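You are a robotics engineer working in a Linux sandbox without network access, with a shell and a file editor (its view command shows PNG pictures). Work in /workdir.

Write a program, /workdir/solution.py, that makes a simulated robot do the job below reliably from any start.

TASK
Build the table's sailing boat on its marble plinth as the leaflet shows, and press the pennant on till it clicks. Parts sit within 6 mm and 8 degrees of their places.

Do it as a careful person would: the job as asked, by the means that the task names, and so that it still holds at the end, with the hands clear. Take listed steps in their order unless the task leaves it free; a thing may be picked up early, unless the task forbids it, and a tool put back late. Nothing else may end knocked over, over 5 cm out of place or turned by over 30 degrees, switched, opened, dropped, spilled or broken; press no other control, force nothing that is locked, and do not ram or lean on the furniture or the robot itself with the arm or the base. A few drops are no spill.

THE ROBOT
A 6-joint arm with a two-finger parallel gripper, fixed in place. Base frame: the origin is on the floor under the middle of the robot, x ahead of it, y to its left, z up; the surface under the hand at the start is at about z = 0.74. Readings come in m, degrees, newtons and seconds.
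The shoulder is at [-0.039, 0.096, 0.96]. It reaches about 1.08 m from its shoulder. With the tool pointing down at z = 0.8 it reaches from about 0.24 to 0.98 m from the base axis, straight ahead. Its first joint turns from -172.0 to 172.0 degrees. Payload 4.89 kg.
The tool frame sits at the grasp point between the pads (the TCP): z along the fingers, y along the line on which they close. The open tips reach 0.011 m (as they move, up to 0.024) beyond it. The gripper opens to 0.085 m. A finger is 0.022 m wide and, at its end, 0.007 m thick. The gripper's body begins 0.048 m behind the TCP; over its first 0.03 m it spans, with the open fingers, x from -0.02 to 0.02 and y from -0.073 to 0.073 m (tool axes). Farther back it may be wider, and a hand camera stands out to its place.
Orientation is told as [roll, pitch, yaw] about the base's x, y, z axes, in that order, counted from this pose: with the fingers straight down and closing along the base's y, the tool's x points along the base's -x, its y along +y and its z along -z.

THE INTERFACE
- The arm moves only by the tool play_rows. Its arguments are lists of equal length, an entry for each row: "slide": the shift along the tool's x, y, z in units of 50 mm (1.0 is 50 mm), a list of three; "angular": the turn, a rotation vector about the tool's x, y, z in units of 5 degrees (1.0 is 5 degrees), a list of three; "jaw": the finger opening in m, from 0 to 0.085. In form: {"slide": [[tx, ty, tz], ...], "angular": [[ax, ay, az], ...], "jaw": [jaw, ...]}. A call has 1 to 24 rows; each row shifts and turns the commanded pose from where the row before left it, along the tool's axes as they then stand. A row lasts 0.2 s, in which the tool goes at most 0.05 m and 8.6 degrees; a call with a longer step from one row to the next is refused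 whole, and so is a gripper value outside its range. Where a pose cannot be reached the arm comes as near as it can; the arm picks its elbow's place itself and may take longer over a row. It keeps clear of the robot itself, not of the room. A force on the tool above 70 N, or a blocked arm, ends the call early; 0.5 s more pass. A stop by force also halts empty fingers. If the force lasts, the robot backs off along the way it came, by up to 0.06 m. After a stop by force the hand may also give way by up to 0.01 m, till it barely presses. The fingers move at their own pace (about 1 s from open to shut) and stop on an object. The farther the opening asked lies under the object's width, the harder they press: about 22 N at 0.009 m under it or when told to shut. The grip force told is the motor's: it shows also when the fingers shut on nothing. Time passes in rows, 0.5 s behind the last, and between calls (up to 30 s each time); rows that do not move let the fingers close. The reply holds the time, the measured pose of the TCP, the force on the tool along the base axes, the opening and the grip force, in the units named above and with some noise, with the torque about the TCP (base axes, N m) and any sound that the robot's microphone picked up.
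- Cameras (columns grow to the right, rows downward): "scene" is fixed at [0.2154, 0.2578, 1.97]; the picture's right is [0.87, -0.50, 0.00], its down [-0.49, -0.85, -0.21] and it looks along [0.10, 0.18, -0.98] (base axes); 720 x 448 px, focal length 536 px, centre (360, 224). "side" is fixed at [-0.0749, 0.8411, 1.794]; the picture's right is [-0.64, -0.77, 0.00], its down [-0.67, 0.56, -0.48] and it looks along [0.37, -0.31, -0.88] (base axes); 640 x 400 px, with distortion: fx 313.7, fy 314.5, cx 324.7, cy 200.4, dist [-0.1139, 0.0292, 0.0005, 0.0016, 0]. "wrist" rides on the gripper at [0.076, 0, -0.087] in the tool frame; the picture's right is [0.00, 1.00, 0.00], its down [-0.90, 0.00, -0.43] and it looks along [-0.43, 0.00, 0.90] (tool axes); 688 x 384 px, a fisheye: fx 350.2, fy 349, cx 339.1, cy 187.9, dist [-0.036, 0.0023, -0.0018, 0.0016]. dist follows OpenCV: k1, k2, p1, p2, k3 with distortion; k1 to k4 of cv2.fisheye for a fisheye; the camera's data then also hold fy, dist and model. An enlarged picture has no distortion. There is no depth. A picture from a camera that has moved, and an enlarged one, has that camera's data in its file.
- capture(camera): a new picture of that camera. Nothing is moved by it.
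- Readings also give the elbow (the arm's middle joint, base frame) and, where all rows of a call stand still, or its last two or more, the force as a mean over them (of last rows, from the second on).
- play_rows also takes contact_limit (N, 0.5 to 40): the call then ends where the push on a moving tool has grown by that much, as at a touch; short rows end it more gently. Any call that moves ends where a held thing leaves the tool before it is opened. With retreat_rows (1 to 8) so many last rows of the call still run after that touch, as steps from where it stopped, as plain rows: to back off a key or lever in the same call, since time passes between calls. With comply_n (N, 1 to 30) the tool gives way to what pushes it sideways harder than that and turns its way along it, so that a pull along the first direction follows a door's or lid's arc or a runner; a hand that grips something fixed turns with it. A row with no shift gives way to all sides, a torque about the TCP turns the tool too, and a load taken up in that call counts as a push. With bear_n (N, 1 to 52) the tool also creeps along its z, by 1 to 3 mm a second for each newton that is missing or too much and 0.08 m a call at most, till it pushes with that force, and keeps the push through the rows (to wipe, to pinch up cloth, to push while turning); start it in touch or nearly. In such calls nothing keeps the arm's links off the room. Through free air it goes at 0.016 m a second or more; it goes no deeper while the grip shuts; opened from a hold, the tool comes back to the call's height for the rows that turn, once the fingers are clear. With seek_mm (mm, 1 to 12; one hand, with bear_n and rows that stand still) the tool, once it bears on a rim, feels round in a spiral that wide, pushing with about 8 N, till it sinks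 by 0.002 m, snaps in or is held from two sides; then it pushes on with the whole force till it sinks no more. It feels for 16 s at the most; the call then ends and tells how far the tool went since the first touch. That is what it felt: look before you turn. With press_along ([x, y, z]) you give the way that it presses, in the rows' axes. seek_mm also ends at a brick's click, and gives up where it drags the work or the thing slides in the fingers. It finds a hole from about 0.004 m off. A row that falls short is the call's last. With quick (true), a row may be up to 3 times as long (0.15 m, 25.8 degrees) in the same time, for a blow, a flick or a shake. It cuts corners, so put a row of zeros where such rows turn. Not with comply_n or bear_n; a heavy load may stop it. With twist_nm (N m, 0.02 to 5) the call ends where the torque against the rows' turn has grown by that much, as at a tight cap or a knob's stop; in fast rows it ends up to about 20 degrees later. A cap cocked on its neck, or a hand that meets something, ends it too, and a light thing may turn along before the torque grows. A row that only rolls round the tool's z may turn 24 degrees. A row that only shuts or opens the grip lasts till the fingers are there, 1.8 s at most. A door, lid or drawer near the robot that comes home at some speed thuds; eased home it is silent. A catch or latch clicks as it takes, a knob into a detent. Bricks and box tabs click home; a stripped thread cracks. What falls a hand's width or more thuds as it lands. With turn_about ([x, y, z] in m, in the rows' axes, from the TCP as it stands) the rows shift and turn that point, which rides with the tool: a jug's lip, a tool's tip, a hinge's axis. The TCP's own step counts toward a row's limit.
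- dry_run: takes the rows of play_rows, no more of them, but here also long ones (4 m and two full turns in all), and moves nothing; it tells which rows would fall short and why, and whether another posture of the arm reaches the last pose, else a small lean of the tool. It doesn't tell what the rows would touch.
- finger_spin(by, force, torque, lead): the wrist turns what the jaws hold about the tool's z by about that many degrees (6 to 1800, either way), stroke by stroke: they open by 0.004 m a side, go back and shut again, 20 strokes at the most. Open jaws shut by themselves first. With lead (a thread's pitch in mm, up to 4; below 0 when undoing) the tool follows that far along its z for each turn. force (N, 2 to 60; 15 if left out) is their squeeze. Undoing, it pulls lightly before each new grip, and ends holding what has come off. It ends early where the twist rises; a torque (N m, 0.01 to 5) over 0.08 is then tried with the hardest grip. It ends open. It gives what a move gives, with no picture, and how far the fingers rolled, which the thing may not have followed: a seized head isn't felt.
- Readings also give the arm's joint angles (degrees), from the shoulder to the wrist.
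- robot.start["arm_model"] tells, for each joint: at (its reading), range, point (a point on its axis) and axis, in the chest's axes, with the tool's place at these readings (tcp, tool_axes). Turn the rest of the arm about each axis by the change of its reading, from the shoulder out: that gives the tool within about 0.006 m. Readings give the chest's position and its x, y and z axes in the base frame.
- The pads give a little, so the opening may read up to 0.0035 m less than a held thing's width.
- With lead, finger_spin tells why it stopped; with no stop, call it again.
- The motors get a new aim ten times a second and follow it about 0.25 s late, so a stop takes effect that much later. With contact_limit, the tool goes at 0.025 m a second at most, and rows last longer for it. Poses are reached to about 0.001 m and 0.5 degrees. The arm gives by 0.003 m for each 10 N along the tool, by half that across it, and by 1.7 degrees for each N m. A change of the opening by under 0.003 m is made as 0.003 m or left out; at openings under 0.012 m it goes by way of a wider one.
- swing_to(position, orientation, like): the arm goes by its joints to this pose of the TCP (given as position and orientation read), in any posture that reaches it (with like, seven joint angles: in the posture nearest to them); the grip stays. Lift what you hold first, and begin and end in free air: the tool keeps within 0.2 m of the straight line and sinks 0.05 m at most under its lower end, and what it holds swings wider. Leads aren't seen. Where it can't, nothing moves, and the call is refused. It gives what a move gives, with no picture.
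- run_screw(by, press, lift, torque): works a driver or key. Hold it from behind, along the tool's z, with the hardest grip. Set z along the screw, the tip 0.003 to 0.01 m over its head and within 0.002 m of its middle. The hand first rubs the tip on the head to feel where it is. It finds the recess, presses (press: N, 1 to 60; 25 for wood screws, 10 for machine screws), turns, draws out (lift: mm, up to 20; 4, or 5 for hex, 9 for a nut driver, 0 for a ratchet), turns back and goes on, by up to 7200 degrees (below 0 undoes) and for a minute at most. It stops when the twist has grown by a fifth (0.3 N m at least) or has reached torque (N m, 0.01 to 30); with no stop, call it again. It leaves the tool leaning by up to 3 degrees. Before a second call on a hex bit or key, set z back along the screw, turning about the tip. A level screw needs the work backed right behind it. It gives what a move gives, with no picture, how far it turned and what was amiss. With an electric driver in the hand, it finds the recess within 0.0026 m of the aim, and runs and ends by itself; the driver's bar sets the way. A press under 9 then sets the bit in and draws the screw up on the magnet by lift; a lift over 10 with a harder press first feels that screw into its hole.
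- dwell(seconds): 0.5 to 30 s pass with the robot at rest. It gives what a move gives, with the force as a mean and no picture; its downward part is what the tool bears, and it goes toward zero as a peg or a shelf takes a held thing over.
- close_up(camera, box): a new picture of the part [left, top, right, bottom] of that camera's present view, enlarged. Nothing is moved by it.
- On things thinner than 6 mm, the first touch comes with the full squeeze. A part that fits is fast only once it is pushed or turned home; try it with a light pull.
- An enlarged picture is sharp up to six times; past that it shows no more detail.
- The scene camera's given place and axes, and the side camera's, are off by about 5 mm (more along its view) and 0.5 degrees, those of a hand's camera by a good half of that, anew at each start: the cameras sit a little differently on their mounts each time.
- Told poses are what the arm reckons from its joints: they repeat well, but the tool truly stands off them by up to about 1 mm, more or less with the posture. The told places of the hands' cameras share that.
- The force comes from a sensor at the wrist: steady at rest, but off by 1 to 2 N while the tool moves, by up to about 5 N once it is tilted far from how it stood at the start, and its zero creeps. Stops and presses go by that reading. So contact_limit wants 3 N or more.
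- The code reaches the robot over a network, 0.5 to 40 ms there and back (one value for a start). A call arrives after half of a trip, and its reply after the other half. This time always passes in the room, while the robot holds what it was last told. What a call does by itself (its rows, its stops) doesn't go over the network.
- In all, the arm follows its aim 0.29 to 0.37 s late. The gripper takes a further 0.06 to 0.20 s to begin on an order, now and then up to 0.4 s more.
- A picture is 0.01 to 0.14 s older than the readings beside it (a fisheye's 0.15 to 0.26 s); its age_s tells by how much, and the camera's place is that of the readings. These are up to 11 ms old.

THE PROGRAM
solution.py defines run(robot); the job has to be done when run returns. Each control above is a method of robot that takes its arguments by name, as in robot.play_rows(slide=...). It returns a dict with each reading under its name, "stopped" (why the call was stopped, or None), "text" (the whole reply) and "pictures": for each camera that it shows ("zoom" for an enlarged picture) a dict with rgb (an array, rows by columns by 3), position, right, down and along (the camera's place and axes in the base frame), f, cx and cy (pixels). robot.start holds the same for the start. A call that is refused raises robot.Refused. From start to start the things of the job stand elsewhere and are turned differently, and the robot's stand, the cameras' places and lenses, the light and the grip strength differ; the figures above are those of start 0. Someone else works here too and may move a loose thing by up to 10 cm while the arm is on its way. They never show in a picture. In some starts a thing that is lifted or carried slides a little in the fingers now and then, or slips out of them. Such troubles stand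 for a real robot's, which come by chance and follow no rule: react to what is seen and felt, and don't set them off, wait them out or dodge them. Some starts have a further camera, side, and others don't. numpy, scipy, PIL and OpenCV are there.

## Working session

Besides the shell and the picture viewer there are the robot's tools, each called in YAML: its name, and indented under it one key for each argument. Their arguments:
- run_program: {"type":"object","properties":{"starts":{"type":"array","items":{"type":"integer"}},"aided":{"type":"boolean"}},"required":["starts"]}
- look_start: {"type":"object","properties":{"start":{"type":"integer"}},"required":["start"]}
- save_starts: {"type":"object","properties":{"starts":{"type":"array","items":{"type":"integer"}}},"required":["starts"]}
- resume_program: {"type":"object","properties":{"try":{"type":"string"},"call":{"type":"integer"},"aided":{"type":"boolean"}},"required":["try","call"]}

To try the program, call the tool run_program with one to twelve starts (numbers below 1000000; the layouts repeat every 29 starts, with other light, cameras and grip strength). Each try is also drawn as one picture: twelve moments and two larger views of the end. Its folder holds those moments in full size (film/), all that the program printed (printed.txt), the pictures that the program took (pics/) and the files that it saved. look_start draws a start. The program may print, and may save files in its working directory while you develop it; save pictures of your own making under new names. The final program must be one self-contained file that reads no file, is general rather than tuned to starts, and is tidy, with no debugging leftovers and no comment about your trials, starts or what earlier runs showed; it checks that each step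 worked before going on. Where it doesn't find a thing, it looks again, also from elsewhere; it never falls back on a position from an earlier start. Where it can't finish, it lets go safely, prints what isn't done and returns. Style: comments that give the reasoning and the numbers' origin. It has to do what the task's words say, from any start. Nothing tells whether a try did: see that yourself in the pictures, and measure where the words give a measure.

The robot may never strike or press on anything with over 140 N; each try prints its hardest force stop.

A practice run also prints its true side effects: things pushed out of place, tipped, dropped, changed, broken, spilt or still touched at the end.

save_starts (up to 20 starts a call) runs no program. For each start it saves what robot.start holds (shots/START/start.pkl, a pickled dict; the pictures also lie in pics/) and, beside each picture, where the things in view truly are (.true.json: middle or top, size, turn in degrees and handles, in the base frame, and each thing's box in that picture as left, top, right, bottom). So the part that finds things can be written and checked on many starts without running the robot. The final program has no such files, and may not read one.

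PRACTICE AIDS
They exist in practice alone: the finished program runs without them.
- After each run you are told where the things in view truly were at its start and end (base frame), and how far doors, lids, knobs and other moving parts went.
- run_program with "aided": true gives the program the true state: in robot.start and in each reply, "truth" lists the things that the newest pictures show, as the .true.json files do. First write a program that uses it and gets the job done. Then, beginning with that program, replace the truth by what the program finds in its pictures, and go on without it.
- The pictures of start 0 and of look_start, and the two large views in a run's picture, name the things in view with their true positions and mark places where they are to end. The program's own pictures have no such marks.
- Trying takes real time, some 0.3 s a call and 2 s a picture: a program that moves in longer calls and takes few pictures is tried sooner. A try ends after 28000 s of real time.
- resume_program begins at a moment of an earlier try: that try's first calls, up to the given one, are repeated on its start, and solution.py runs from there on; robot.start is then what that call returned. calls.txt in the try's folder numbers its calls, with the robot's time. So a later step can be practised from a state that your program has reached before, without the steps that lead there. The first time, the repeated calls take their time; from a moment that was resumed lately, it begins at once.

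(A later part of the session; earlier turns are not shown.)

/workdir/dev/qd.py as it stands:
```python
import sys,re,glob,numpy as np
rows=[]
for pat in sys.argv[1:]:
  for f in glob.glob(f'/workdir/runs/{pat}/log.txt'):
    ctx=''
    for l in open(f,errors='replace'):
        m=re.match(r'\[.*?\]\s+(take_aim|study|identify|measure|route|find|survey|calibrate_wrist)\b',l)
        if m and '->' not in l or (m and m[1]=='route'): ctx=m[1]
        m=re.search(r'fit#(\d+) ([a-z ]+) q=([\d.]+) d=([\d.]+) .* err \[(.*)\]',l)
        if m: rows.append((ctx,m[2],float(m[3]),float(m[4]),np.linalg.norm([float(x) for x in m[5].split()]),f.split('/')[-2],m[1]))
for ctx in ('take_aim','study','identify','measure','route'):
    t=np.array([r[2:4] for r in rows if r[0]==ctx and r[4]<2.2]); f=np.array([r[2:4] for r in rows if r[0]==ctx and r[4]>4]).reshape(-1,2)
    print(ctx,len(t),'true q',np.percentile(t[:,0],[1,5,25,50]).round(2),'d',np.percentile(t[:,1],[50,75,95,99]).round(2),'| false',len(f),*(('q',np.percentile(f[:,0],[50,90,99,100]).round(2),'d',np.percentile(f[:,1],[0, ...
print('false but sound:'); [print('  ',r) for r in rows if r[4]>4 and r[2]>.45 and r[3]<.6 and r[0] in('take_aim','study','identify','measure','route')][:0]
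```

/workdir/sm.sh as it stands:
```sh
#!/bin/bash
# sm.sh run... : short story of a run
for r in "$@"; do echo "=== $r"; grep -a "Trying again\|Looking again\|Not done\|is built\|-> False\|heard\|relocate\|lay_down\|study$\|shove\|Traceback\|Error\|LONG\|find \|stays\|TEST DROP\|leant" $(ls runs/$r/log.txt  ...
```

```bash
cd /workdir; ./sm.sh $(cd runs; ls -d 030_*) | cut -c1-170; python dev/qd.py '030_*'; grep -a hardest runs/030_*/log.txt | head
```

```text
=== 030_start30
Trying again, as the lifebuoy needs another hold.
[384   640]  take_aim -> False
[384   640]  study
[427   702]  lower -> False
[427   702]  study
[444   734]  lower -> False
[444   734]  study
[460   763]  lower -> False
[460   763]  lay_down
[607   990]  . 0  [ 512.7  417.  1026.6] F [-0.2, 0.2, 12.9] w 0.0 mean force: [-0.03, 0.3, 13.13] heard: snap
The boat is built, and its pennant has clicked.
=== 030_start35
[249   404]  take_aim -> False
[249   404]  study
[413   650]  . 2  [ 605.1 -317.7 1026.6] F [-0.2, 0.7, 17.0] w 0.0 heard: snap
The boat is built, and its pennant has clicked.
=== 030_start44
[407   653]  . 2  [ 298.5  627.2 1026.8] F [-0.4, 1.3, 16.1] w 0.0 heard: snap
The boat is built, and its pennant has clicked.
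=== 030_start45
[150   259]   relocate wheel
[156   268]    measure -> False
[162   276]    identify -> False
[162   276]    find wheel
Trying again, as the grip failed at the wheel.
[412   649]  . 2  [ 629.2 -369.8 1026.1] F [0.5, -0.3, 16.4] w 0.0 heard: snap
The boat is built, and its pennant has clicked.
=== 030_start46
[130   249]  take_aim -> False
[130   249]  study
[202   373]  take_aim -> False
[202   373]  study
[378   649]  take_aim -> False
[378   649]  study
[441   750]  . 2  [ 476.3  523.  1026.2] F [-0.8, -1.0, 12.4] w 0.0 heard: snap
The boat is built, and its pennant has clicked.
=== 030_start47
[126   224]  take_aim -> False
[126   224]  study
[161   280]   relocate wheel
[167   291]    measure -> False
[173   298]    identify -> False
[173   298]    find wheel
Trying again, as the grip failed at the wheel.
[378   614]   measure -> False
[378   614]   relocate main sail
[431   685]  . 2  [ 475.5  522.3 1026.2] F [-0.7, 0.2, 17.0] w 0.0 heard: snap
The boat is built, and its pennant has clicked.
=== 030_start48
[ 34    86]   identify -> False
[ 40    97]   identify -> False
[ 46   109]   identify -> False
[ 81   168]  take_aim -> False
[ 81   168]  study
[455   734]  . 2  [ 440.3  487.5 1027.2] F [-0.4, 0.4, 12.9] w 0.0 heard: snap
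The boat is built, and its pennant has clicked.
=== 030_start58
[127   236]  take_aim -> False
[127   236]  study
[348   597]   relocate main sail
Trying again, as the main sail was not as it had been seen.
[431   724]  . 2  [ 441.2  417.5 1026.9] F [0.0, 0.5, 13.0] w 0.0 heard: snap
The boat is built, and its pennant has clicked.
=== 030_start59
Trying again, as the lifebuoy needs another hold.
[157   303]   relocate wheel
Trying again, as something stuck at the wheel.
[382   651]  take_aim -> False
[382   651]  study
[479   801]  . 0  [ 511.6  415.1 1026.5] F [-0.7, -1.0, 13.7] w 0.0 mean force: [-0.67, -0.94, 13.48] heard: snap
The boat is built, and its pennant has clicked.
=== 030_start60
[ 65   141]  take_aim -> False
[ 65   141]  study
[392   646]  . 2  [ 439.2  487.7 1026.2] F [-0.2, 1.1, 12.4] w 0.0 heard: snap
The boat is built, and its pennant has clicked.
=== 030_start61
[134   246]  take_aim -> False
[134   246]  study
[299   519]   LONG FIRST ROW (0.05467555057146982, 0.6375476378821056) [  46.7   62.6   31.1   86.8   82.7 -133.8] [0.52 0.72 0.88] [0.49 0.
[394   658]  . 2  [ 367.8  657.  1026.9] F [-0.5, -0.7, 14.7] w 0.0 heard: snap
The boat is built, and its pennant has clicked.
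=== 030_start62
[412   677]  . 2  [ 475.   520.8 1026.6] F [-0.5, -0.4, 14.3] w 0.0 heard: snap
The boat is built, and its pennant has clicked.
take_aim 264 true q [0.28 0.58 0.8  0.88] d [0.07 0.2  0.5  0.66] | false 46 q [0.19 0.32 0.55 0.72] d [0.   0.26 0.62 0.77]
study 11 true q [0.81 0.83 0.86 0.88] d [0.13 0.2  0.26 0.27] | false 0
identify 165 true q [0.16 0.27 0.77 0.89] d [0.09 0.32 0.71 0.82] | false 171 q [0.16 0.42 0.61 0.65] d [0.   0.29 0.69 0.88]
measure 277 true q [0.28 0.67 0.83 0.9 ] d [0.07 0.13 0.36 0.8 ] | false 115 q [0.14 0.34 0.48 0.48] d [0.66 0.69 0.72 0.85]
route 128 true q [0.67 0.78 0.89 0.94] d [0.02 0.08 0.28 0.39] | false 3 q [0.67 0.85 0.89 0.89] d [0.   0.   0.03 0.17]
false but sound:
   ('identify', 'wheel', 0.5, 0.52, np.float64(5.856398210504474), '030_start30', '58')
   ('route', 'jib', 0.89, 0.0, np.float64(4.881280569686606), '030_start47', '112')
   ('take_aim', 'jib', 0.72, 0.0, np.float64(4.867997534921315), '030_start47', '113')
   ('identify', 'wheel', 0.55, 0.39, np.float64(5.601972866767564), '030_start46', '58')
   ('route', 'jib', 0.67, 0.17, np.float64(4.507660146905487), '030_start46', '102')
```

```bash
cd /workdir; cat src/50_room.py src/65_holds.py
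```

```text
# --------------------------------------------------------------------------- keeping clear

FAR = 0.04        # gaps wider than this need not be known


def hand_gap(points, jaw, not_for_tips=None):
    """How near points, given in the tool frame, come to the hand."""
    middles, halves = (array.astype(np.float32) for array in hand_boxes(round(jaw * 1000)))
    x, y, z = points.T
    near = ((z < 0.024 + FAR) & (z > -0.15 - FAR) & (np.abs(x - 0.023) < 0.081 + FAR)
            & (np.abs(y) < 0.074 + FAR))
    points = points[near]
    points[:, 1] = np.abs(points[:, 1])
    outside = np.maximum(np.abs(points[:, None] - middles) - halves, 0)
    squares = np.einsum("pbk,pbk->pb", outside, outside)
    if not_for_tips is not None:
        squares[not_for_tips[near], :TIP_BOXES] = 1
    return float((np.sqrt(squares.min(0, initial=1)) - BOX_DOUBT).min())


def box_heights(tools, jaw):
    """The height of the lowest corner of each of the hand's boxes, for one or many tool poses."""
    middles, halves = hand_boxes(round(jaw * 1000))
    up = tools[..., 2, :3].copy()
    up[..., 1] = -np.abs(up[..., 1])
    return tools[..., 2, 3:] + up @ middles.T - np.abs(up) @ halves.T - BOX_DOUBT


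class Room:
    """The free space above a floor and round some bodies, for an arm with a given hand."""

    def __init__(self, bodies, floor=TABLE):
        points = np.vstack([np.zeros(3), *[apply(place, shape.cloud) for shape, place in bodies]])
        self.points, self.floor = points.astype(np.float32), floor
        self.tree = cKDTree(points, balanced_tree=False, compact_nodes=False)

    def gap(self, joints, jaw, load=None, support=None):
        """The least gap left by the arm, the hand, and a load given as points in the tool frame.

        The fingertips have to come very near to what a part stands on. If the height of that
        support is given, it is for the caller to keep them above it.
        """
        tool, links = posture(joints)
        balls, radii = arm_balls(links)
        frame = tool.astype(np.float32)
        gaps = [FAR, hand_gap((self.points - frame[:3, 3]) @ frame[:3, :3], jaw,
                              support and self.points[:, 2] < support + 0.001)]
        away = np.minimum(self.tree.query(balls, distance_upper_bound=0.11)[0], balls[:, 2] - TABLE)
        gaps.append((away - radii).min())
        # The camera stands out far enough to meet the forearm.
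        lens = apply(tool, CAMERA[:3, 3])
        gaps.append(np.linalg.norm(balls[:sum(LINK_BALLS[:5])] - lens, axis=1).min() - 0.08)
        gaps.append(box_heights(tool, jaw)[TIP_BOXES if support else 0:].min() - self.floor)
        if load is not None:
            points = apply(tool, load)
            gaps += [self.tree.query(points, distance_upper_bound=FAR)[0].min() - 0.001,
                     points[:, 2].min() - self.floor]
        return min(gaps)

    def path(self, start, goal, jaw, load=None):
        """Tool poses, a row apart, that lead from one posture to another; or None."""
        rows = self.plain_path(start, goal, jaw, load)
        if rows is None:
            out, back = (self.way_out(joints, jaw, load) for joints in (start, goal))
            if out and back:
                middle = self.plain_path(joints_for(out[-1]), joints_for(back[-1]), jaw, load)
                rows = middle and out + middle + back[::-1]
        return rows

    def way_out(self, joints, jaw, load):
        """Tool poses that lead from under or between things into the open; None if there is no way.

        The search spreads where there is most room, in steps too short to jump over anything.
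        """
        tool, gap = posture(joints)[0], self.gap(joints, jaw, load)
        least = min(gap - 0.0005, 0.001)
        trails, queue = {(0, 0, 0): [tool]}, [(0.0, gap, (0, 0, 0))]
        while queue and len(trails) < 5000:
            _, gap, cell = heappop(queue)
            if gap > 0.02:
                return trails[cell]
            for step in (*np.eye(3, dtype=int), *-np.eye(3, dtype=int)):
                near = tuple(cell + step)
                if near not in trails:
                    trails[near] = trails[cell] + [shifted(tool, 0.004 * np.array(near))]
                    joints = joints_for(trails[near][-1])
                    if joints is not None and (gap := self.gap(joints, jaw, load)) > least:
                        onward = np.linalg.norm(near) + near[2]       # outward and upward first
                        heappush(queue, (-gap - 0.0001 * onward, gap, near))
        return None

    def plain_path(self, start, goal, jaw, load):
        """A way that is straight in the joints, if need be between postures right above its ends.

        Near an end it may be as tight as the end itself is.
        """
        ends = [(posture(joints)[0], self.gap(joints, jaw, load)) for joints in (start, goal)]
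        lever = 0.12 if load is None else max(0.12, np.linalg.norm(load, axis=1).max())

        def apart(first, second):
            shift, swing = difference(first, second)
            return shift + np.radians(swing) * lever

        @lru_cache(maxsize=None)
        def leg(first, second, straight, margin):
            corners, change = (posture(first)[0], posture(second)[0]), np.subtract(second, first)

            def pose_at(share):
                return between(*corners, share) if straight else posture(first + change * share)[0]

            rows, share, tool, joints = [], 0.0, corners[0], first
            while share < 1 and first != second:
                gap = self.gap(joints, jaw, load)
                funnels = [own - 0.001 + min(0.08, 8 * margin) * apart(tool, end)
                           for end, own in ends]
                if gap < min(margin, *funnels):
                    return None
                # Rows are shorter where it is tight, and within their 0.05 m and 8.6 degrees.
                probe, stride = pose_at(share + 0.01), 2.2 * max(gap, 0.002) ** 1.15
                shift, swing = difference(tool, probe)
                pace = max(shift / 0.043, swing / 7.5, apart(tool, probe) / stride)
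                share = min(1.0, share + 0.01 / max(pace, 1e-6))
                tool = pose_at(share)
                joints = joints_for(tool) if straight else first + change * share
                if joints is None:
                    return None
                rows.append(tool)
            return rows + rows[-1:]       # a rest keeps the corner sharp

        ways = [[(tuple(first), tuple(second), straight) for first, second, straight
                 in ((start, out, True), (out, back, False), (back, goal, True))]
                for out, back in product(lifted(start), lifted(goal))]
        ways.sort(key=lambda way: sum(travel(first, second) for first, second, _ in way))
        for margin, way in product((0.025, 0.012, 0.005), ways):
            if all(leg(*one, margin) is not None for one in (way[-1], *way)):
                return [row for one in way for row in leg(*one, margin)][:-1] or [ends[1][0]]
        return None


def travel(first, second):
    """Roughly how many metres the hand goes from one posture to another."""
    levers = 0.6, 0.6, 0.45, 0.25, 0.25, 0.12       # about how far the hand is from each joint
    return float(np.linalg.norm(np.radians(np.subtract(second, first)) * levers))


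def lifted(joints):
    """A posture, and others above it or behind its tool, drawn in where they are out of reach."""
    tool = posture(joints)[0]
    upright = pose(tool[:3, 3]) @ tipping(tool[:3, 2], -UP) @ pose(rotation=tool[:3, :3])
    inward = unit((SHOULDER - tool[:3, 3]) * (1, 1, 0))
    wanted = [shifted(tool, height * UP) for height in (0.04, 0.09, 0.16, 0.25)]
    wanted += [tool @ pose((0, 0, -0.08)), shifted(tool, 0.1 * inward + 0.04 * UP)]
    wanted += [shifted(upright, height * UP) for height in (0.15, 0.3)]
    found = [joints]
    for one in wanted:
        options = (joints_for(shifted(one, inward * way)) for way in np.arange(0, 0.4, 0.03))
        found += islice((option for option in options if option is not None), 1)
    return found


# --------------------------------------------------------------------------- choosing holds

ALONG, ACROSS = (1, 0, 0), (0, 1, 0)


def round_pinches(middle, axis, angles, width, cost=0.0):
    """Pinches on something round, turned about its axis from the one across the boat."""
    return [(middle, turn(axis, angle)[:3, 1], width, cost + abs(angle) / 150) for angle in angles]


def mast_pinches(z, cost=0.0):
    return round_pinches((0, 0, z), "z", (0, -15, 15, -35, 35), 11, cost)


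def neck_pinches(*heights):
    """Pinches on a square tenon, near either of its sides: these reach a sail that lies flat."""
    return [((0, y, z), ALONG, 8, 1) for y in (-2.5, 2.5) for z in heights]


def flag_pinch(yaw):
    """A pinch from the flag's tip to the far side of the pennant's cap."""
    closing = turn("z", yaw)[:3, 0]
    return (0, 0, 11.5) - 16.5 * closing, closing, 48, 1


# Where a part can be pinched: the middle between the pads (mm), the line on which they close,
# the width there (mm), and a cost that puts the firmest pinches first. The dear ones serve to
# fetch a part out of a tight spot, or to stand it up again if it has fallen.
PINCHES = {
    "hull": [((x, 0, -7), ACROSS, 58, abs(x) / 40) for x in (0, -20, 20)]
    + [((-28, 0, 6), ALONG, 8, 2), ((-10, 0, -23), UP, 46, 1)],
    "cabin": [((x, 0, 12), ACROSS, 36, abs(x + 23) / 60) for x in (-23, -45, 0)]
    + [((-23, 0, 10), ALONG, 78, 1), ((-23, 0, 10), UP, 20, 1)],
    "lifebuoy": [((0, 0, 5.3), turn("z", yaw)[:3, 1], 36, 0) for yaw in range(0, 180, 15)],
    # The wheel rolls off single spokes, so each pad takes two.
    "wheel": round_pinches((-8, 0, 23.5), "x", (-22.5, 22.5, -67.5, 67.5), 32.3, 0.2)
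    + [((-1.9, 0, 21), ALONG, 15.8, 0), ((0, 0, -12), ACROSS, 8, 1), ((-4, 0, 9.2), UP, 62.5, 2)]
    + [((1.5, 0, z), ACROSS, 12, 0.5) for z in (6, 22)],
    "rudder": [((-13, 0, 7.3), ALONG, 42, 0.1), ((-13, 0, 7.3), UP, 15.4, 1)]
    + [((x, 0, 7.3), ACROSS, 12, 0) for x in (-13, 0)],
    "mizzen": mast_pinches(102) + mast_pinches(85, 0.1) + neck_pinches(9, 13),
    "jib": [((0, 0, 22), ACROSS, 8, 0), ((-22, 0, 75), ACROSS, 4.2, 1)] + neck_pinches(10, 14),
    "main sail": mast_pinches(157) + mast_pinches(135, 0.1) + neck_pinches(20, 28),
    "pennant": round_pinches((0, 0, 11), "z", (0, -15, 15, -35, 35), 15)
    + [flag_pinch(-9), flag_pinch(9), ((0, 0, 11), UP, 22, 1)],
}
APPROACH = 0.05       # the hand comes in along its own axis over this distance
SHOVE = 0.05          # how far a part is pushed when no hold reaches it
EXTRA_LEG = 2.0       # the cost of setting a part down and taking it anew


@lru_cache(maxsize=None)
def all_holds(name):
    """Every pinch at every lean and depth: tool poses in the part's frame, widths and costs."""
    tools, widths, costs = [], [], []
    for middle, closing, width, cost in PINCHES[name]:
        tip = finger_reach(width / 1000)
        for lean, flip in product(range(0, 360, 10), (0, 180)):
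            frame = pose(np.array(middle) / 1000) @ tipping(ACROSS, closing)
            frame = frame @ turn("y", lean) @ turn("z", flip)
            for aside, depth in product((0, -4, 4, -7, 7), (2, 4, 7, 11, 15)):
                tools.append(frame @ pose((aside / 1000, 0, depth / 1000 - tip)))
                widths.append(width / 1000)
                costs.append(cost + 1.5 / depth + 1.5 / (11 - abs(aside)))     # off the pad's edges
    return np.array(tools), np.array(widths), np.array(costs)


def openings(width):
    """The usual opening round a part, and a narrow one. Under 0.012 m the jaws make a detour."""
    return [min(OPEN, max(width + 2 * side, 0.014)) for side in (0.006, 0.003)]


@lru_cache(maxsize=None)
def fits_in_hand(name, index):
    """Whether both pads and nothing else meet the part, in the hold and on the way into it."""
    tools, widths, _ = all_holds(name)
    back, width = inverse(tools[index]), widths[index]
    points = apply(back, SHAPES[name].cloud)
    if hand_gap(points, width + 0.003) < 0.0009 or any(
            hand_gap(points + (0, 0, way), openings(width)[1]) < 0.002 for way in (0.015, 0.03)):
        return False
    # A pad that lands 1.5 mm off must not press on a sail either: that would jam the tenon.
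    x, y, z = apply(back, SHAPES[name].fine_cloud).T
    inside = np.minimum(0.011 - np.abs(x), 0.019 - np.abs(z - finger_reach(width) + 0.019))
    if np.any(np.abs(np.abs(y[inside > -0.0015]) - width / 2 - 0.01) < 0.0095):
        return False
    gripped = y[(inside > 0.0015) & (np.abs(y) < width / 2 + 0.001)]
    return len(gripped) > 0 and np.ptp(gripped) > width - 0.0025


def tenon_in_sight(name, hold, width):
    """The share of the tenon's tip that the hand's camera sees in a hold."""
    tip = box((-4, 4), (-4, 4), (1.5 - TENON,)) / 1000
    bodies = [(SHAPES[name], np.eye(4)), (hand_shape(round(width * 1000)), hold)]
    return in_sight(apply(hold, CAMERA[:3, 3]), tip, bodies)


def pushed(points, spot, shift):
    """Where the points of a thing on the table are, at five stages of a push on one spot.

    Friction resists turning about as inertia would, so the thing turns as in a blow.
    """
    stages, step = [], shift / 5
    for _ in range(5):
        arms = (points - points.mean(0))[:, :2]
        x, y, _ = spot - points.mean(0)
        swing = (x * step[1] - y * step[0]) / (np.sum(arms ** 2) / len(arms) + x ** 2 + y ** 2)
        points = apply(pose(spot + step) @ turn("z", np.degrees(swing)), points - spot)
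        spot = spot + step
        stages.append(points)
    return stages


class Planner:
    """Finds the hold, and if need be the stops on the way, that bring a part to its seat."""

    def __init__(self, world, name, failed=()):
        self.world, self.name = world, name
        self.tools, self.widths, self.costs = all_holds(name)
        for hold in failed:       # holds like one that has failed are tried last
            alike = np.linalg.norm(self.tools[:, :3] - hold[:3], axis=1) < (0.4, 0.4, 0.4, 0.012)
            self.costs = self.costs + 0.8 * alike.all(1)
        self.room = Room(world.bodies([name]))
        self.rough_costs, self.visits = {}, {}

    def support(self, berth):
        """The height of the flat that the part stands on; a masthead has none."""
        place = self.world.place_of(berth)
        if berth.carrier == "main sail":
            return TABLE
        if self.name in WITH_TENON and berth.entry:
            return place[2, 3]
        return apply(place, SHAPES[self.name].corners)[:, 2].min()

    def tip_height(self, berth, holds, width):
        """How far the fingertips stay above that flat, in one hold or in many."""
        heights = box_heights(self.world.place_of(berth) @ holds, width)
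        return heights[..., :TIP_BOXES].min(-1) - self.support(berth)

    def drop(self, berth):
        """How far short of its seat a part may be let go: once a tenon is well in, it slides on."""
        return 0.008 if self.name in WITH_TENON and berth.entry else 0.0

    def rough(self, berth, drop=0.0):
        """For all holds at a berth: a cost for the lean, and for the fingertips' want of room."""
        if (berth, drop) not in self.rough_costs:
            tools = self.world.place_of(berth) @ self.tools
            lean = np.degrees(np.arccos(np.clip(-tools[:, 2, 2], -1, 1)))
            height = np.zeros(len(tools))
            for width in np.unique(self.widths):
                same = self.widths == width
                height[same] = np.where(box_heights(tools[same], width).min(1) < TABLE - drop, -1,
                                        self.tip_height(berth, self.tools[same], width))
            cost = 0.5 * (lean / 45) ** 2 + (lean > 63) + np.where(
                height > 0.0014, (0.0008 / np.maximum(height, 1e-4)) ** 2, 1.5 - height / 0.005)
            possible = (lean < 82) & (height > 0.0014 - drop)
            self.rough_costs[berth, drop] = np.where(possible, cost, np.inf)
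        return self.rough_costs[berth, drop]

    def visit(self, berth, hold, width):
        """The least gap as the hand comes to a berth and leaves it, and the opening to use."""
        tool = self.world.place_of(berth) @ hold
        backed = [joints_for(tool @ pose((0, 0, -back))) for back in (0, 0.015, 0.03, APPROACH)]
        raised = [joints_for(shifted(tool, k * (berth.entry + 0.02) * UP)) for k in (0.5, 1)]
        if any(joints is None for joints in backed + raised):
            return -1.0, None
        if np.ptp([joints[5] for joints in backed + raised]) > 90:      # the wrist would unwind
            return -1.0, None
        support = self.support(berth)

        def least(postures, jaw):
            return min(self.room.gap(joints, jaw, support=support) for joints in postures)

        carried = least(raised, width)
        if carried < 0.001:
            return carried, None
        wide, narrow = openings(width)
        gap = min(carried, least(backed, wide))
        if gap < 0.004:
            other = min(carried, least(backed, narrow))
            if other > gap + 0.001:
                return other, narrow
        return gap, wide

    def tightness(self, berth, index):
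        """A cost for the gaps that a hold leaves at a berth."""
        if (berth, index) not in self.visits:
            gap, _ = self.visit(berth, self.tools[index], self.widths[index])
            self.visits[berth, index] = 0.5 * (0.005 / gap) ** 2 if gap > 0.0018 else np.inf
        return self.visits[berth, index]

    def leg(self, source, target, bound=np.inf):
        """The cheapest hold that serves at both berths, as (cost, index), if it beats the bound."""
        rough = self.costs + self.rough(source) + self.rough(target, self.drop(target))
        best = bound, None
        for index in np.argsort(rough):
            cost = rough[index]
            if cost >= best[0] - 0.1:         # a gain this small is not worth looking for
                break
            if not fits_in_hand(self.name, index):
                continue
            if self.name in WITH_TENON and target.entry:
                seen = tenon_in_sight(self.name, self.tools[index], self.widths[index])
                cost += 3 * max(0, 0.5 - seen)
            for berth in (target, source):
                if cost < best[0]:
                    cost += self.tightness(berth, index)
            if cost < best[0]:
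                best = cost, index
        return best

    def fallback(self, hold, width):
        """The best berth that a part can be put in with the hold that the hand has on it now."""
        for berths in (STEPS[self.name], self.holes(), self.table_berths()):
            usable = [berth for berth in berths if self.serves(berth, hold, width)]
            if usable:
                return max(usable, key=lambda berth: -(self.world.place_of(berth) @ hold)[2, 2])
        return None

    def serves(self, berth, hold, width):
        """Whether a hold will do at a berth; a part may fall 2 mm."""
        return (self.tip_height(berth, hold, width) > -0.002 - self.drop(berth)
                and self.visit(berth, hold, width)[0] > 0.001)

    def takes_part(self, berth):
        """Whether the part has room at a berth; the rudder's blade has to hang beside the block."""
        cloud = SHAPES[self.name].cloud
        hanging = apply(berth.offset, cloud[(cloud[:, 2] < -0.002) & (cloud[:, 0] < -0.006)])
        over_block = np.all(np.abs(hanging[:, :2]) < SHAPES[berth.carrier].high[:2] + 0.002, axis=1)
        standing = apply(self.world.place_of(berth), cloud[cloud[:, 2] > 0.006])
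        return not over_block.any() and self.room.tree.query(standing)[0].min() > 0.004

    def holes(self):
        """The places on the blocks where the part can be set down for a while."""
        return ([berth for berth in spare_berths(self.name) if self.takes_part(berth)]
                + (PENNANT_PROPS if self.name == "pennant" else []))

    def table_berths(self):
        """The ways in which the part can be laid down on a free spot."""
        spot = pose(self.world.free_spot(self.name))
        return [Berth(None, spot @ turn("z", yaw) @ rest)
                for rest in RESTS[self.name] for yaw in range(0, 360, 45)]

    def route(self, source):
        """The first leg of the best way from a berth to the seat: (hold, berth), or None."""
        best = np.inf, None, None
        reached = {goal: 0.0 for goal in STEPS[self.name]}      # berths, and the cost from each on
        stops = None
        for _ in range(4):
            for berth, onward in sorted(reached.items(), key=lambda item: item[1]):
                cost, index = self.leg(source, berth, best[0] - onward)
                if index is not None:
                    best = cost + onward, index, berth
            if best[0] < min(reached.values()) + EXTRA_LEG + 1.5:
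                break
            stops = self.holes() + self.table_berths() if stops is None else stops
            further = {}
            for stop in stops:
                extra = EXTRA_LEG + (0 if stop.carrier else 1)      # a hole holds it more surely
                least = best[0] - extra - 0.5
                for berth, onward in reached.items():
                    cost, index = self.leg(stop, berth, least - onward)
                    if index is not None:
                        least = cost + onward
                        further[stop] = least + extra
            reached, stops = further, [stop for stop in stops if stop not in further]
            if not reached:
                break
        return None if best[1] is None else best[1:]

    def pushes(self):
        """The pushes that take a loose part to more open table: (cost, start and heading) pairs."""
        points = apply(self.world.places[self.name], SHAPES[self.name].cloud)
        points = some(points[points[:, 2] > points[:, 2].min() + 0.003], 300)
        for yaw in range(0, 360, 20):
            frame = pose(points.mean(0)) @ turn("z", yaw)
            ahead, aside, _ = apply(inverse(frame), points).T
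            for lane in np.arange(aside.min() + 0.005, aside.max(), 0.012):
                tip = frame @ pose((ahead[np.abs(aside - lane) < 0.011].min(), lane, 0))
                stages = pushed(points, tip[:3, 3], SHOVE * tip[:3, 0])
                gaps = self.room.tree.query(stages, distance_upper_bound=0.08)[0]
                if np.min(gaps[1:]) > 0.002 and self.world.on_cloth(stages[-1].mean(0)) > 0.05:
                    yield abs(lane) / 10 - np.minimum(gaps[-1], 0.08).mean(), tip

    def shove(self, earlier):
        """How to push a loose part with shut fingers, unlike some earlier pushes: (tool, shift)."""
        whole, support = Room(self.world.bodies()), self.support(self.world.berth_now(self.name))
        attitudes = list(product((0, -30, 30, -55, 55), (0, -25, 25, -50), range(0, 360, 90)))
        options = []
        for cost, tip in self.pushes():
            for roll, lean, spin in attitudes:
                tool = tip @ turn("x", 180 + roll) @ turn("y", lean) @ turn("z", spin)
                tool = shifted(tool @ pose((0, 0, -finger_reach(0))), -0.016 * tip[:3, 0])
                tool = shifted(tool, (support + 0.003 - box_heights(tool, 0).min()) * UP)
                tried = sum(np.linalg.norm((tool - other)[:3, 3]) < 0.02 for other in earlier)
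                options.append((cost + (abs(roll) + abs(lean)) / 6000 + 0.03 * tried,
                                (tool, (SHOVE + 0.005) * tip[:3, 0])))

        def blocked(option):
            tool, shift = option
            checks = [(whole, tool @ pose((0, 0, -back))) for back in (0, 0.02, APPROACH)]
            checks += [(self.room, shifted(tool, share * shift)) for share in (0.3, 0.6, 1)]
            checks += [(self.room, shifted(tool, 0.8 * shift) @ pose((0, 0, -APPROACH)))]
            free = all((joints := joints_for(one)) is not None
                       and room.gap(joints, 0, support=support) > 0.002 for room, one in checks)
            return 0 if free else np.inf

        return cheapest(options, blocked)
```

```bash
cd /workdir; cat lg.sh; ./lg.sh 030_start30 360 480 | cut -c1-190 | head -150
```

```text
#!/bin/bash
# lg.sh run from_call to_call [pattern to drop]
awk -v a=$2 -v b=$3 '{ if (match($0,/^\[ *[0-9]+/)) c=substr($0,2,RLENGTH-1)+0; if (c>=a && c<=b) print }' $(ls runs/$1/log.txt 2>/dev/null || echo runs/$1/printed.txt) | grep -v "mean force:\|aim off" | grep -v "${4:-XXXX}" | sed 's/stopped in row \([0-9]*\): the force on the tool changed.*/TOUCH \1/' | cut -c1-170
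[360   609]   measure jib
[363   612]    fit#104 jib q=0.94 d=0.04 moved [-0.13  0.01  0.66] [ 0.04 -1.73  0.25] err [-0.04 -0.61  0.22]
[363   612]   measure -> True
[363   612] DONE jib [-0.13  0.01  0.66] [ 0.04 -1.73  0.25] cpu 85 pics 58
[363   612] measure cabin
[366   616]  fit#105 cabin q=0.86 d=0.09 moved [-0.82 -0.85  0.06] [ 0.06 -0.02  0.23] err [-0.22  1.13  0.34]
[366   616] measure -> True
[366   616] build main sail
[366   616]  refresh
[367   616]  presence asse 0.25/0.8, asse 0.71/1.0, asse 0.82/1.0
[367   616]  pick main sail
[367   616]   route
[367   616]   route -> hull w 0.011 tcp [ -0.   0. 166.] z [ 0.  0. -1.] 0.4s
[370   621]   fit#106 main sail q=0.98 d=0.00 moved [ 0.11 -0.14  0.42] [ 0.08 -0.38 -0.12] err [0.39 0.82 0.63]
[370   621]   grasp 0.011
[372   625]    . 8 5 [415.7 684.4 947.6] F [0.1, 0.8, -0.2] w 0.0227 
[373   627]    . 7 5 [416.  684.4 935.7] F [0.2, 0.2, 0.1] w 0.0227 
[376   629]    feel [-0.05  0.26 -0.29] [416.  684.1 936.6] 0.0227
[379   633]   feel [ 0.3  -0.28 -1.17] [416.  684.  944.4] 0.0109
[381   636]   feel [ 0.01 -0.13 -1.11] [416.6 683.1 978.6] 0.0109
[381   636]  take_aim 0.35
[384   640]   fit#107 main sail q=0.87 d=0.38 moved [0.14 0.11 0.01] [-0.26 -0.2  -0.13] err [0.78 0.9  0.38]
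[384   640]   fit#108 main sail q=0.87 d=0.38 moved [0.14 0.11 0.01] [-0.26 -0.2  -0.13] err [0.78 0.9  0.38]
[384   640]   fit#109 main sail q=0.36 d=0.58 moved [-0.41  0.45 -0.05] [0.27 0.07 0.34] err [2.22 2.7  0.36]
[384   640]   fit#110 main sail q=0.28 d=0.66 moved [-2.01  0.13  0.13] [ 0.01  0.6  -0.2 ] err [-1.62  0.12  1.01]
[384   640]   fit#111 main sail q=0.33 d=0.61 moved [-0.05  0.3  -0.15] [ 0.22 -0.01  3.05] err [3.13 3.16 0.19]
[384   640]   fit#112 main sail q=0.35 d=0.60 moved [-1.61  0.33  0.16] [0.11 0.47 1.1 ] err [-4.25 -3.37  0.97]
[384   640]   fit#113 main sail q=0.19 d=0.74 moved [0.09 0.04 0.15] [ 0.03 -0.09  7.63] err [4.04 3.88 0.43]
[384   640]   fit#114 main sail q=0.23 d=0.72 moved [0.47 0.3  0.12] [ 0.08 -0.19 -0.49] err [-5.41 -7.05  0.43]
[384   640]   fit#115 main sail q=0.14 d=0.81 moved [0.16 0.03 0.03] [ 0.02 -0.06 -0.09] err [15.87 10.88  0.25]
[384   640]   fit#116 main sail q=0.20 d=0.75 moved [0.3  0.24 0.07] [ 0.06 -0.12 -0.  ] err [ -9.16 -13.91   0.51]
[384   640]   fit#117 main sail q=0.15 d=0.77 moved [0.46 0.25 0.05] [ 0.09 -0.16  0.1 ] err [26.1  13.68  0.14]
[384   640]   fit#118 main sail q=0.20 d=0.74 moved [ 1.1  -0.14  0.07] [-0.06 -0.37 -0.83] err [-11.73 -23.72   0.41]
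[384   640]  take_aim -> False
[384   640]  study
[388   647]   fit#119 main sail q=0.87 d=0.18 moved [ 0.11  1.25 -1.2 ] [ 0.05  0.76 -0.18] err [ 0.69  0.69 -1.1 ]
[388   647]  study -> True
[388   647]  take_aim 0.6
[391   653]   fit#120 main sail q=0.84 d=0.46 moved [-0.68  0.81 -0.34] [-0.11 -0.13 -0.01] err [ 0.48  1.07 -0.38]
[391   653]   fit#121 main sail q=0.83 d=0.49 moved [-0.71 -0.45 -0.4 ] [-0.16 -0.1  -0.01] err [ 0.48  1.07 -0.41]
[391   653]   fit#122 main sail q=0.36 d=0.58 moved [ 0.13  0.37 -0.05] [ 0.26 -0.07  0.24] err [ 2.17  2.61 -0.49]
[391   653]   fit#123 main sail q=0.27 d=0.67 moved [-2.42  0.08  0.02] [-0.06  0.76 -0.19] err [-2.05  0.46  0.26]
[391   653]   fit#124 main sail q=0.30 d=0.63 moved [ 1.18  0.31 -0.01] [ 0.19 -0.42  2.75] err [ 3.47  2.98 -0.75]
[391   653]   fit#125 main sail q=0.32 d=0.63 moved [-1.61  0.43  0.16] [0.14 0.46 0.93] err [-4.46 -3.03  0.19]
[391   653]   fit#126 main sail q=0.18 d=0.77 moved [1.25 0.27 0.19] [ 0.1  -0.48  6.89] err [ 4.64  3.95 -0.62]
[391   653]   fit#127 main sail q=0.22 d=0.73 moved [1.47 0.28 0.17] [ 0.08 -0.54 -0.73] err [-5.2  -6.99 -0.6 ]
[391   653]   fit#128 main sail q=0.15 d=0.81 moved [0.54 0.24 0.05] [ 0.11 -0.2   0.01] err [15.66 10.83 -0.57]
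[391   653]   fit#129 main sail q=0.19 d=0.76 moved [1.15 0.1  0.15] [ 0.01 -0.43 -0.67] err [ -8.93 -13.44  -0.48]
[391   653]   fit#130 main sail q=0.16 d=0.77 moved [1.06 0.7  0.1 ] [ 0.27 -0.37 -0.31] err [26.42 13.56 -0.71]
[391   653]   fit#131 main sail q=0.22 d=0.69 moved [ 1.71 -0.37  0.16] [-0.15 -0.61 -0.9 ] err [-11.83 -23.62  -0.56]
[391   653]   fit#132 hull q=0.81 d=0.38 moved [ 0.83 -0.1  -1.46] [ 0.   -0.    0.14] err [ 1.36  0.54 -1.43]
[391   653]  take_aim -> True
[391   653]  lower
[397   661]   . 24 4 [ 517.4  409.3 1024.7] F [0.2, 0.2, 0.3] w 0.0109 TOUCH 6
[398   662]   . 24 7 [ 517.5  409.4 1024.7] F [0.5, 0.1, 0.3] w 0.0109 TOUCH 6
[404   669]   . 24 4 [ 517.7  408.6 1024.7] F [0.5, 0.0, 0.3] w 0.0109 TOUCH 7
[405   671]   . 24 7 [ 517.4  408.4 1024.7] F [0.6, -0.1, 0.3] w 0.0109 TOUCH 6
[411   677]   . 24 4 [ 516.9  410.6 1024.6] F [0.0, 0.2, 0.0] w 0.0109 TOUCH 7
[412   679]   . 24 7 [ 517.   410.6 1024.6] F [-0.1, 0.1, 0.1] w 0.0109 TOUCH 5
[418   685]   . 24 4 [ 516.5  410.2 1024.6] F [-0.2, 0.2, 0.8] w 0.0109 TOUCH 6
[419   687]   . 24 7 [ 516.3  410.1 1024.5] F [0.8, 0.0, 0.2] w 0.0109 TOUCH 6
[423   695]   . 24 4 [ 515.6  408.6 1004.8] F [0.1, -0.2, 3.3] w 0.0109 
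[424   696]   . 24 4 [ 515.7  408.7 1004.8] F [0.3, 0.3, 0.5] w 0.0109 TOUCH 4
[425   698]   . 24 7 [ 515.9  408.7 1004.8] F [0.4, -0.1, 0.2] w 0.0109 TOUCH 6
[427   702]  lower -> False
[427   702]  study
[431   710]   fit#133 main sail q=0.97 d=0.04 moved [1.34 0.84 0.68] [-0.04 -0.08 -0.04] err [ 0.06  1.02 -0.67]
[431   710]  study -> True
[431   710]  take_aim 0.7
[434   716]   fit#134 main sail q=0.85 d=0.24 moved [-1.44  0.38 -0.46] [-0.08  0.09 -0.08] err [ 0.56  0.86 -0.21]
[434   716]   fit#135 hull q=0.89 d=0.06 moved [-0.62  0.27  1.05] [-0.  0.  0.] err [ 1.11  1.18 -0.38]
[434   716]  take_aim -> True
[434   716]  lower
[440   727]   . 24 4 [ 517.   409.9 1004.5] F [-0.4, -0.3, -0.3] w 0.0109 
[441   728]   . 24 4 [ 516.9  409.9 1004.5] F [-0.4, -0.2, -0.1] w 0.0109 TOUCH 3
[442   730]   . 24 7 [ 517.   410.  1004.5] F [-0.1, -0.1, -0.1] w 0.0109 TOUCH 6
[444   734]  lower -> False
[444   734]  study
[448   740]   fit#136 main sail q=0.87 d=0.17 moved [0.76 0.98 0.83] [-0.01  0.26  0.04] err [ 0.47  1.16 -0.92]
[448   740]  study -> True
[448   740]  take_aim 0.8
[451   746]   fit#137 main sail q=0.81 d=0.49 moved [-1.36  0.62  0.38] [-0.1   0.41 -0.04] err [1.16 0.31 1.34]
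[451   746]   fit#138 main sail q=0.81 d=0.49 moved [-1.39 -0.37  0.31] [-0.09  0.43 -0.03] err [1.17 0.31 1.3 ]
[451   746]   fit#139 main sail q=0.34 d=0.74 moved [ 0.06  0.46 -0.01] [ 0.32 -0.05  0.3 ] err [2.78 1.87 1.28]
[451   746]   fit#140 main sail q=0.26 d=0.69 moved [-0.14  0.   -0.15] [-0.19 -0.03 -0.12] err [-0.43 -1.1   1.18]
[451   746]   fit#141 main sail q=0.27 d=0.81 moved [0.6  0.27 0.01] [ 0.21 -0.16  2.73] err [3.96 2.38 1.2 ]
[451   746]   fit#142 main sail q=0.25 d=0.78 moved [-1.42  0.48  0.  ] [0.17 0.38 1.19] err [-3.8  -4.02  1.68]
[451   746]   fit#143 main sail q=0.19 d=0.83 moved [ 2.21 -0.46  0.05] [-0.29 -0.78  6.55] err [5.61 2.82 0.73]
[451   746]   fit#144 main sail q=0.19 d=0.76 moved [1.03 0.3  0.06] [ 0.04 -0.38  0.01] err [-4.95 -8.12  1.12]
[451   746]   fit#145 main sail q=0.12 d=0.84 moved [0.75 0.29 0.01] [ 0.15 -0.27  0.16] err [16.22  9.99  1.03]
[451   746]   fit#146 main sail q=0.17 d=0.79 moved [ 0.6   0.19 -0.04] [-0.01 -0.24  0.77] err [ -8.86 -15.11   1.14]
[451   746]   fit#147 main sail q=0.13 d=0.80 moved [0.38 0.28 0.04] [ 0.13 -0.1  -0.75] err [27.12 13.26  1.14]
[451   746]   fit#148 main sail q=0.19 d=0.70 moved [0.43 0.26 0.03] [ 0.04 -0.11 -0.61] err [-11.58 -24.21   1.32]
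[451   746]   fit#149 hull q=0.82 d=0.35 moved [ 0.53 -0.33 -1.12] [ 0.   -0.    0.02] err [ 1.25  0.56 -1.5 ]
[451   746]  take_aim -> True
[451   746]  lower
[457   758]   . 24 4 [ 515.4  410.4 1004.4] F [0.1, 0.5, 0.1] w 0.0109 TOUCH 24
[458   759]   . 24 7 [ 515.5  410.5 1004.4] F [0.4, 0.7, 0.1] w 0.0109 TOUCH 5
[460   763]  lower -> False
[460   763]  lay_down
[462   773]   . 24 3.5 [127.8 602.5 879. ] F [-1.1, 1.8, 0.8] w 0.0109 
[463   776]   . 14 3.5 [128.1 602.1 852.1] F [-0.5, 1.8, 1.1] w 0.0109 
[465   780]   identify main sail
[468   785]    fit#150 main sail q=0.30 d=0.84 moved [ 3.98 -0.35  4.43] [-0.16 -2.96 -0.14] err [-26.47 -18.17   0.26]
[468   785]    presence main 0.11/1.0
[468   785]    fit#151 main sail q=0.16 d=0.94 moved [ 6.56 -0.14  3.61] [-0.1  -4.21  0.02] err [ -0.48 -17.13   0.27]
[468   785]    presence main 0.22/1.0
[468   785]    fit#152 main sail q=0.93 d=0.09 moved [-31.14  -1.49  -8.97] [-0.47 13.9   0.18] err [0.36 0.5  0.9 ]
[468   785]    presence main 0.57/1.0
[468   785]    fit#153 main sail q=0.19 d=0.93 moved [-6.76 -0.19 -1.83] [-0.09  2.95 -0.01] err [ -3.25 -31.88   0.25]
[468   785]    presence main 0.02/1.0
[468   785]    fit#154 main sail q=0.04 d=0.94 moved [-2.4  -0.09  2.02] [-0.04  0.85  0.  ] err [-20.5  -22.69   0.28]
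[468   785]   presence main 0.01/1.0
[468   785]   identify -> True
[468   785]  refresh
[469   785]  presence asse 0.47/1.0, sail 0.73/1.0, asse 0.83/1.0, main 0.51/0.9
[469   785]  pick main sail
[469   785]   route
[469   785]   route -> fittings block w 0.008 tcp [  0.   -20.71  38.81] z [-0.    0.64 -0.77] 1.3s
[472   793]   fit#155 main sail q=0.93 d=0.10 moved [ 0.09 -0.21  0.89] [-0.08 -0.03 -0.3 ] err [1.09 0.01 0.76]
[472   793]   grasp 0.008
[474   796]    . 8 5 [ 55.9 657.  775.1] F [-0.8, 1.4, 0.7] w 0.0203 
[475   798]    . 6 5 [ 48.5 661.3 767.4] F [-0.7, 1.7, 1.3] w 0.0203 
[480   803]    feel [-1.03  1.6   0.81] [ 48.5 661.4 767.6] 0.0203
```

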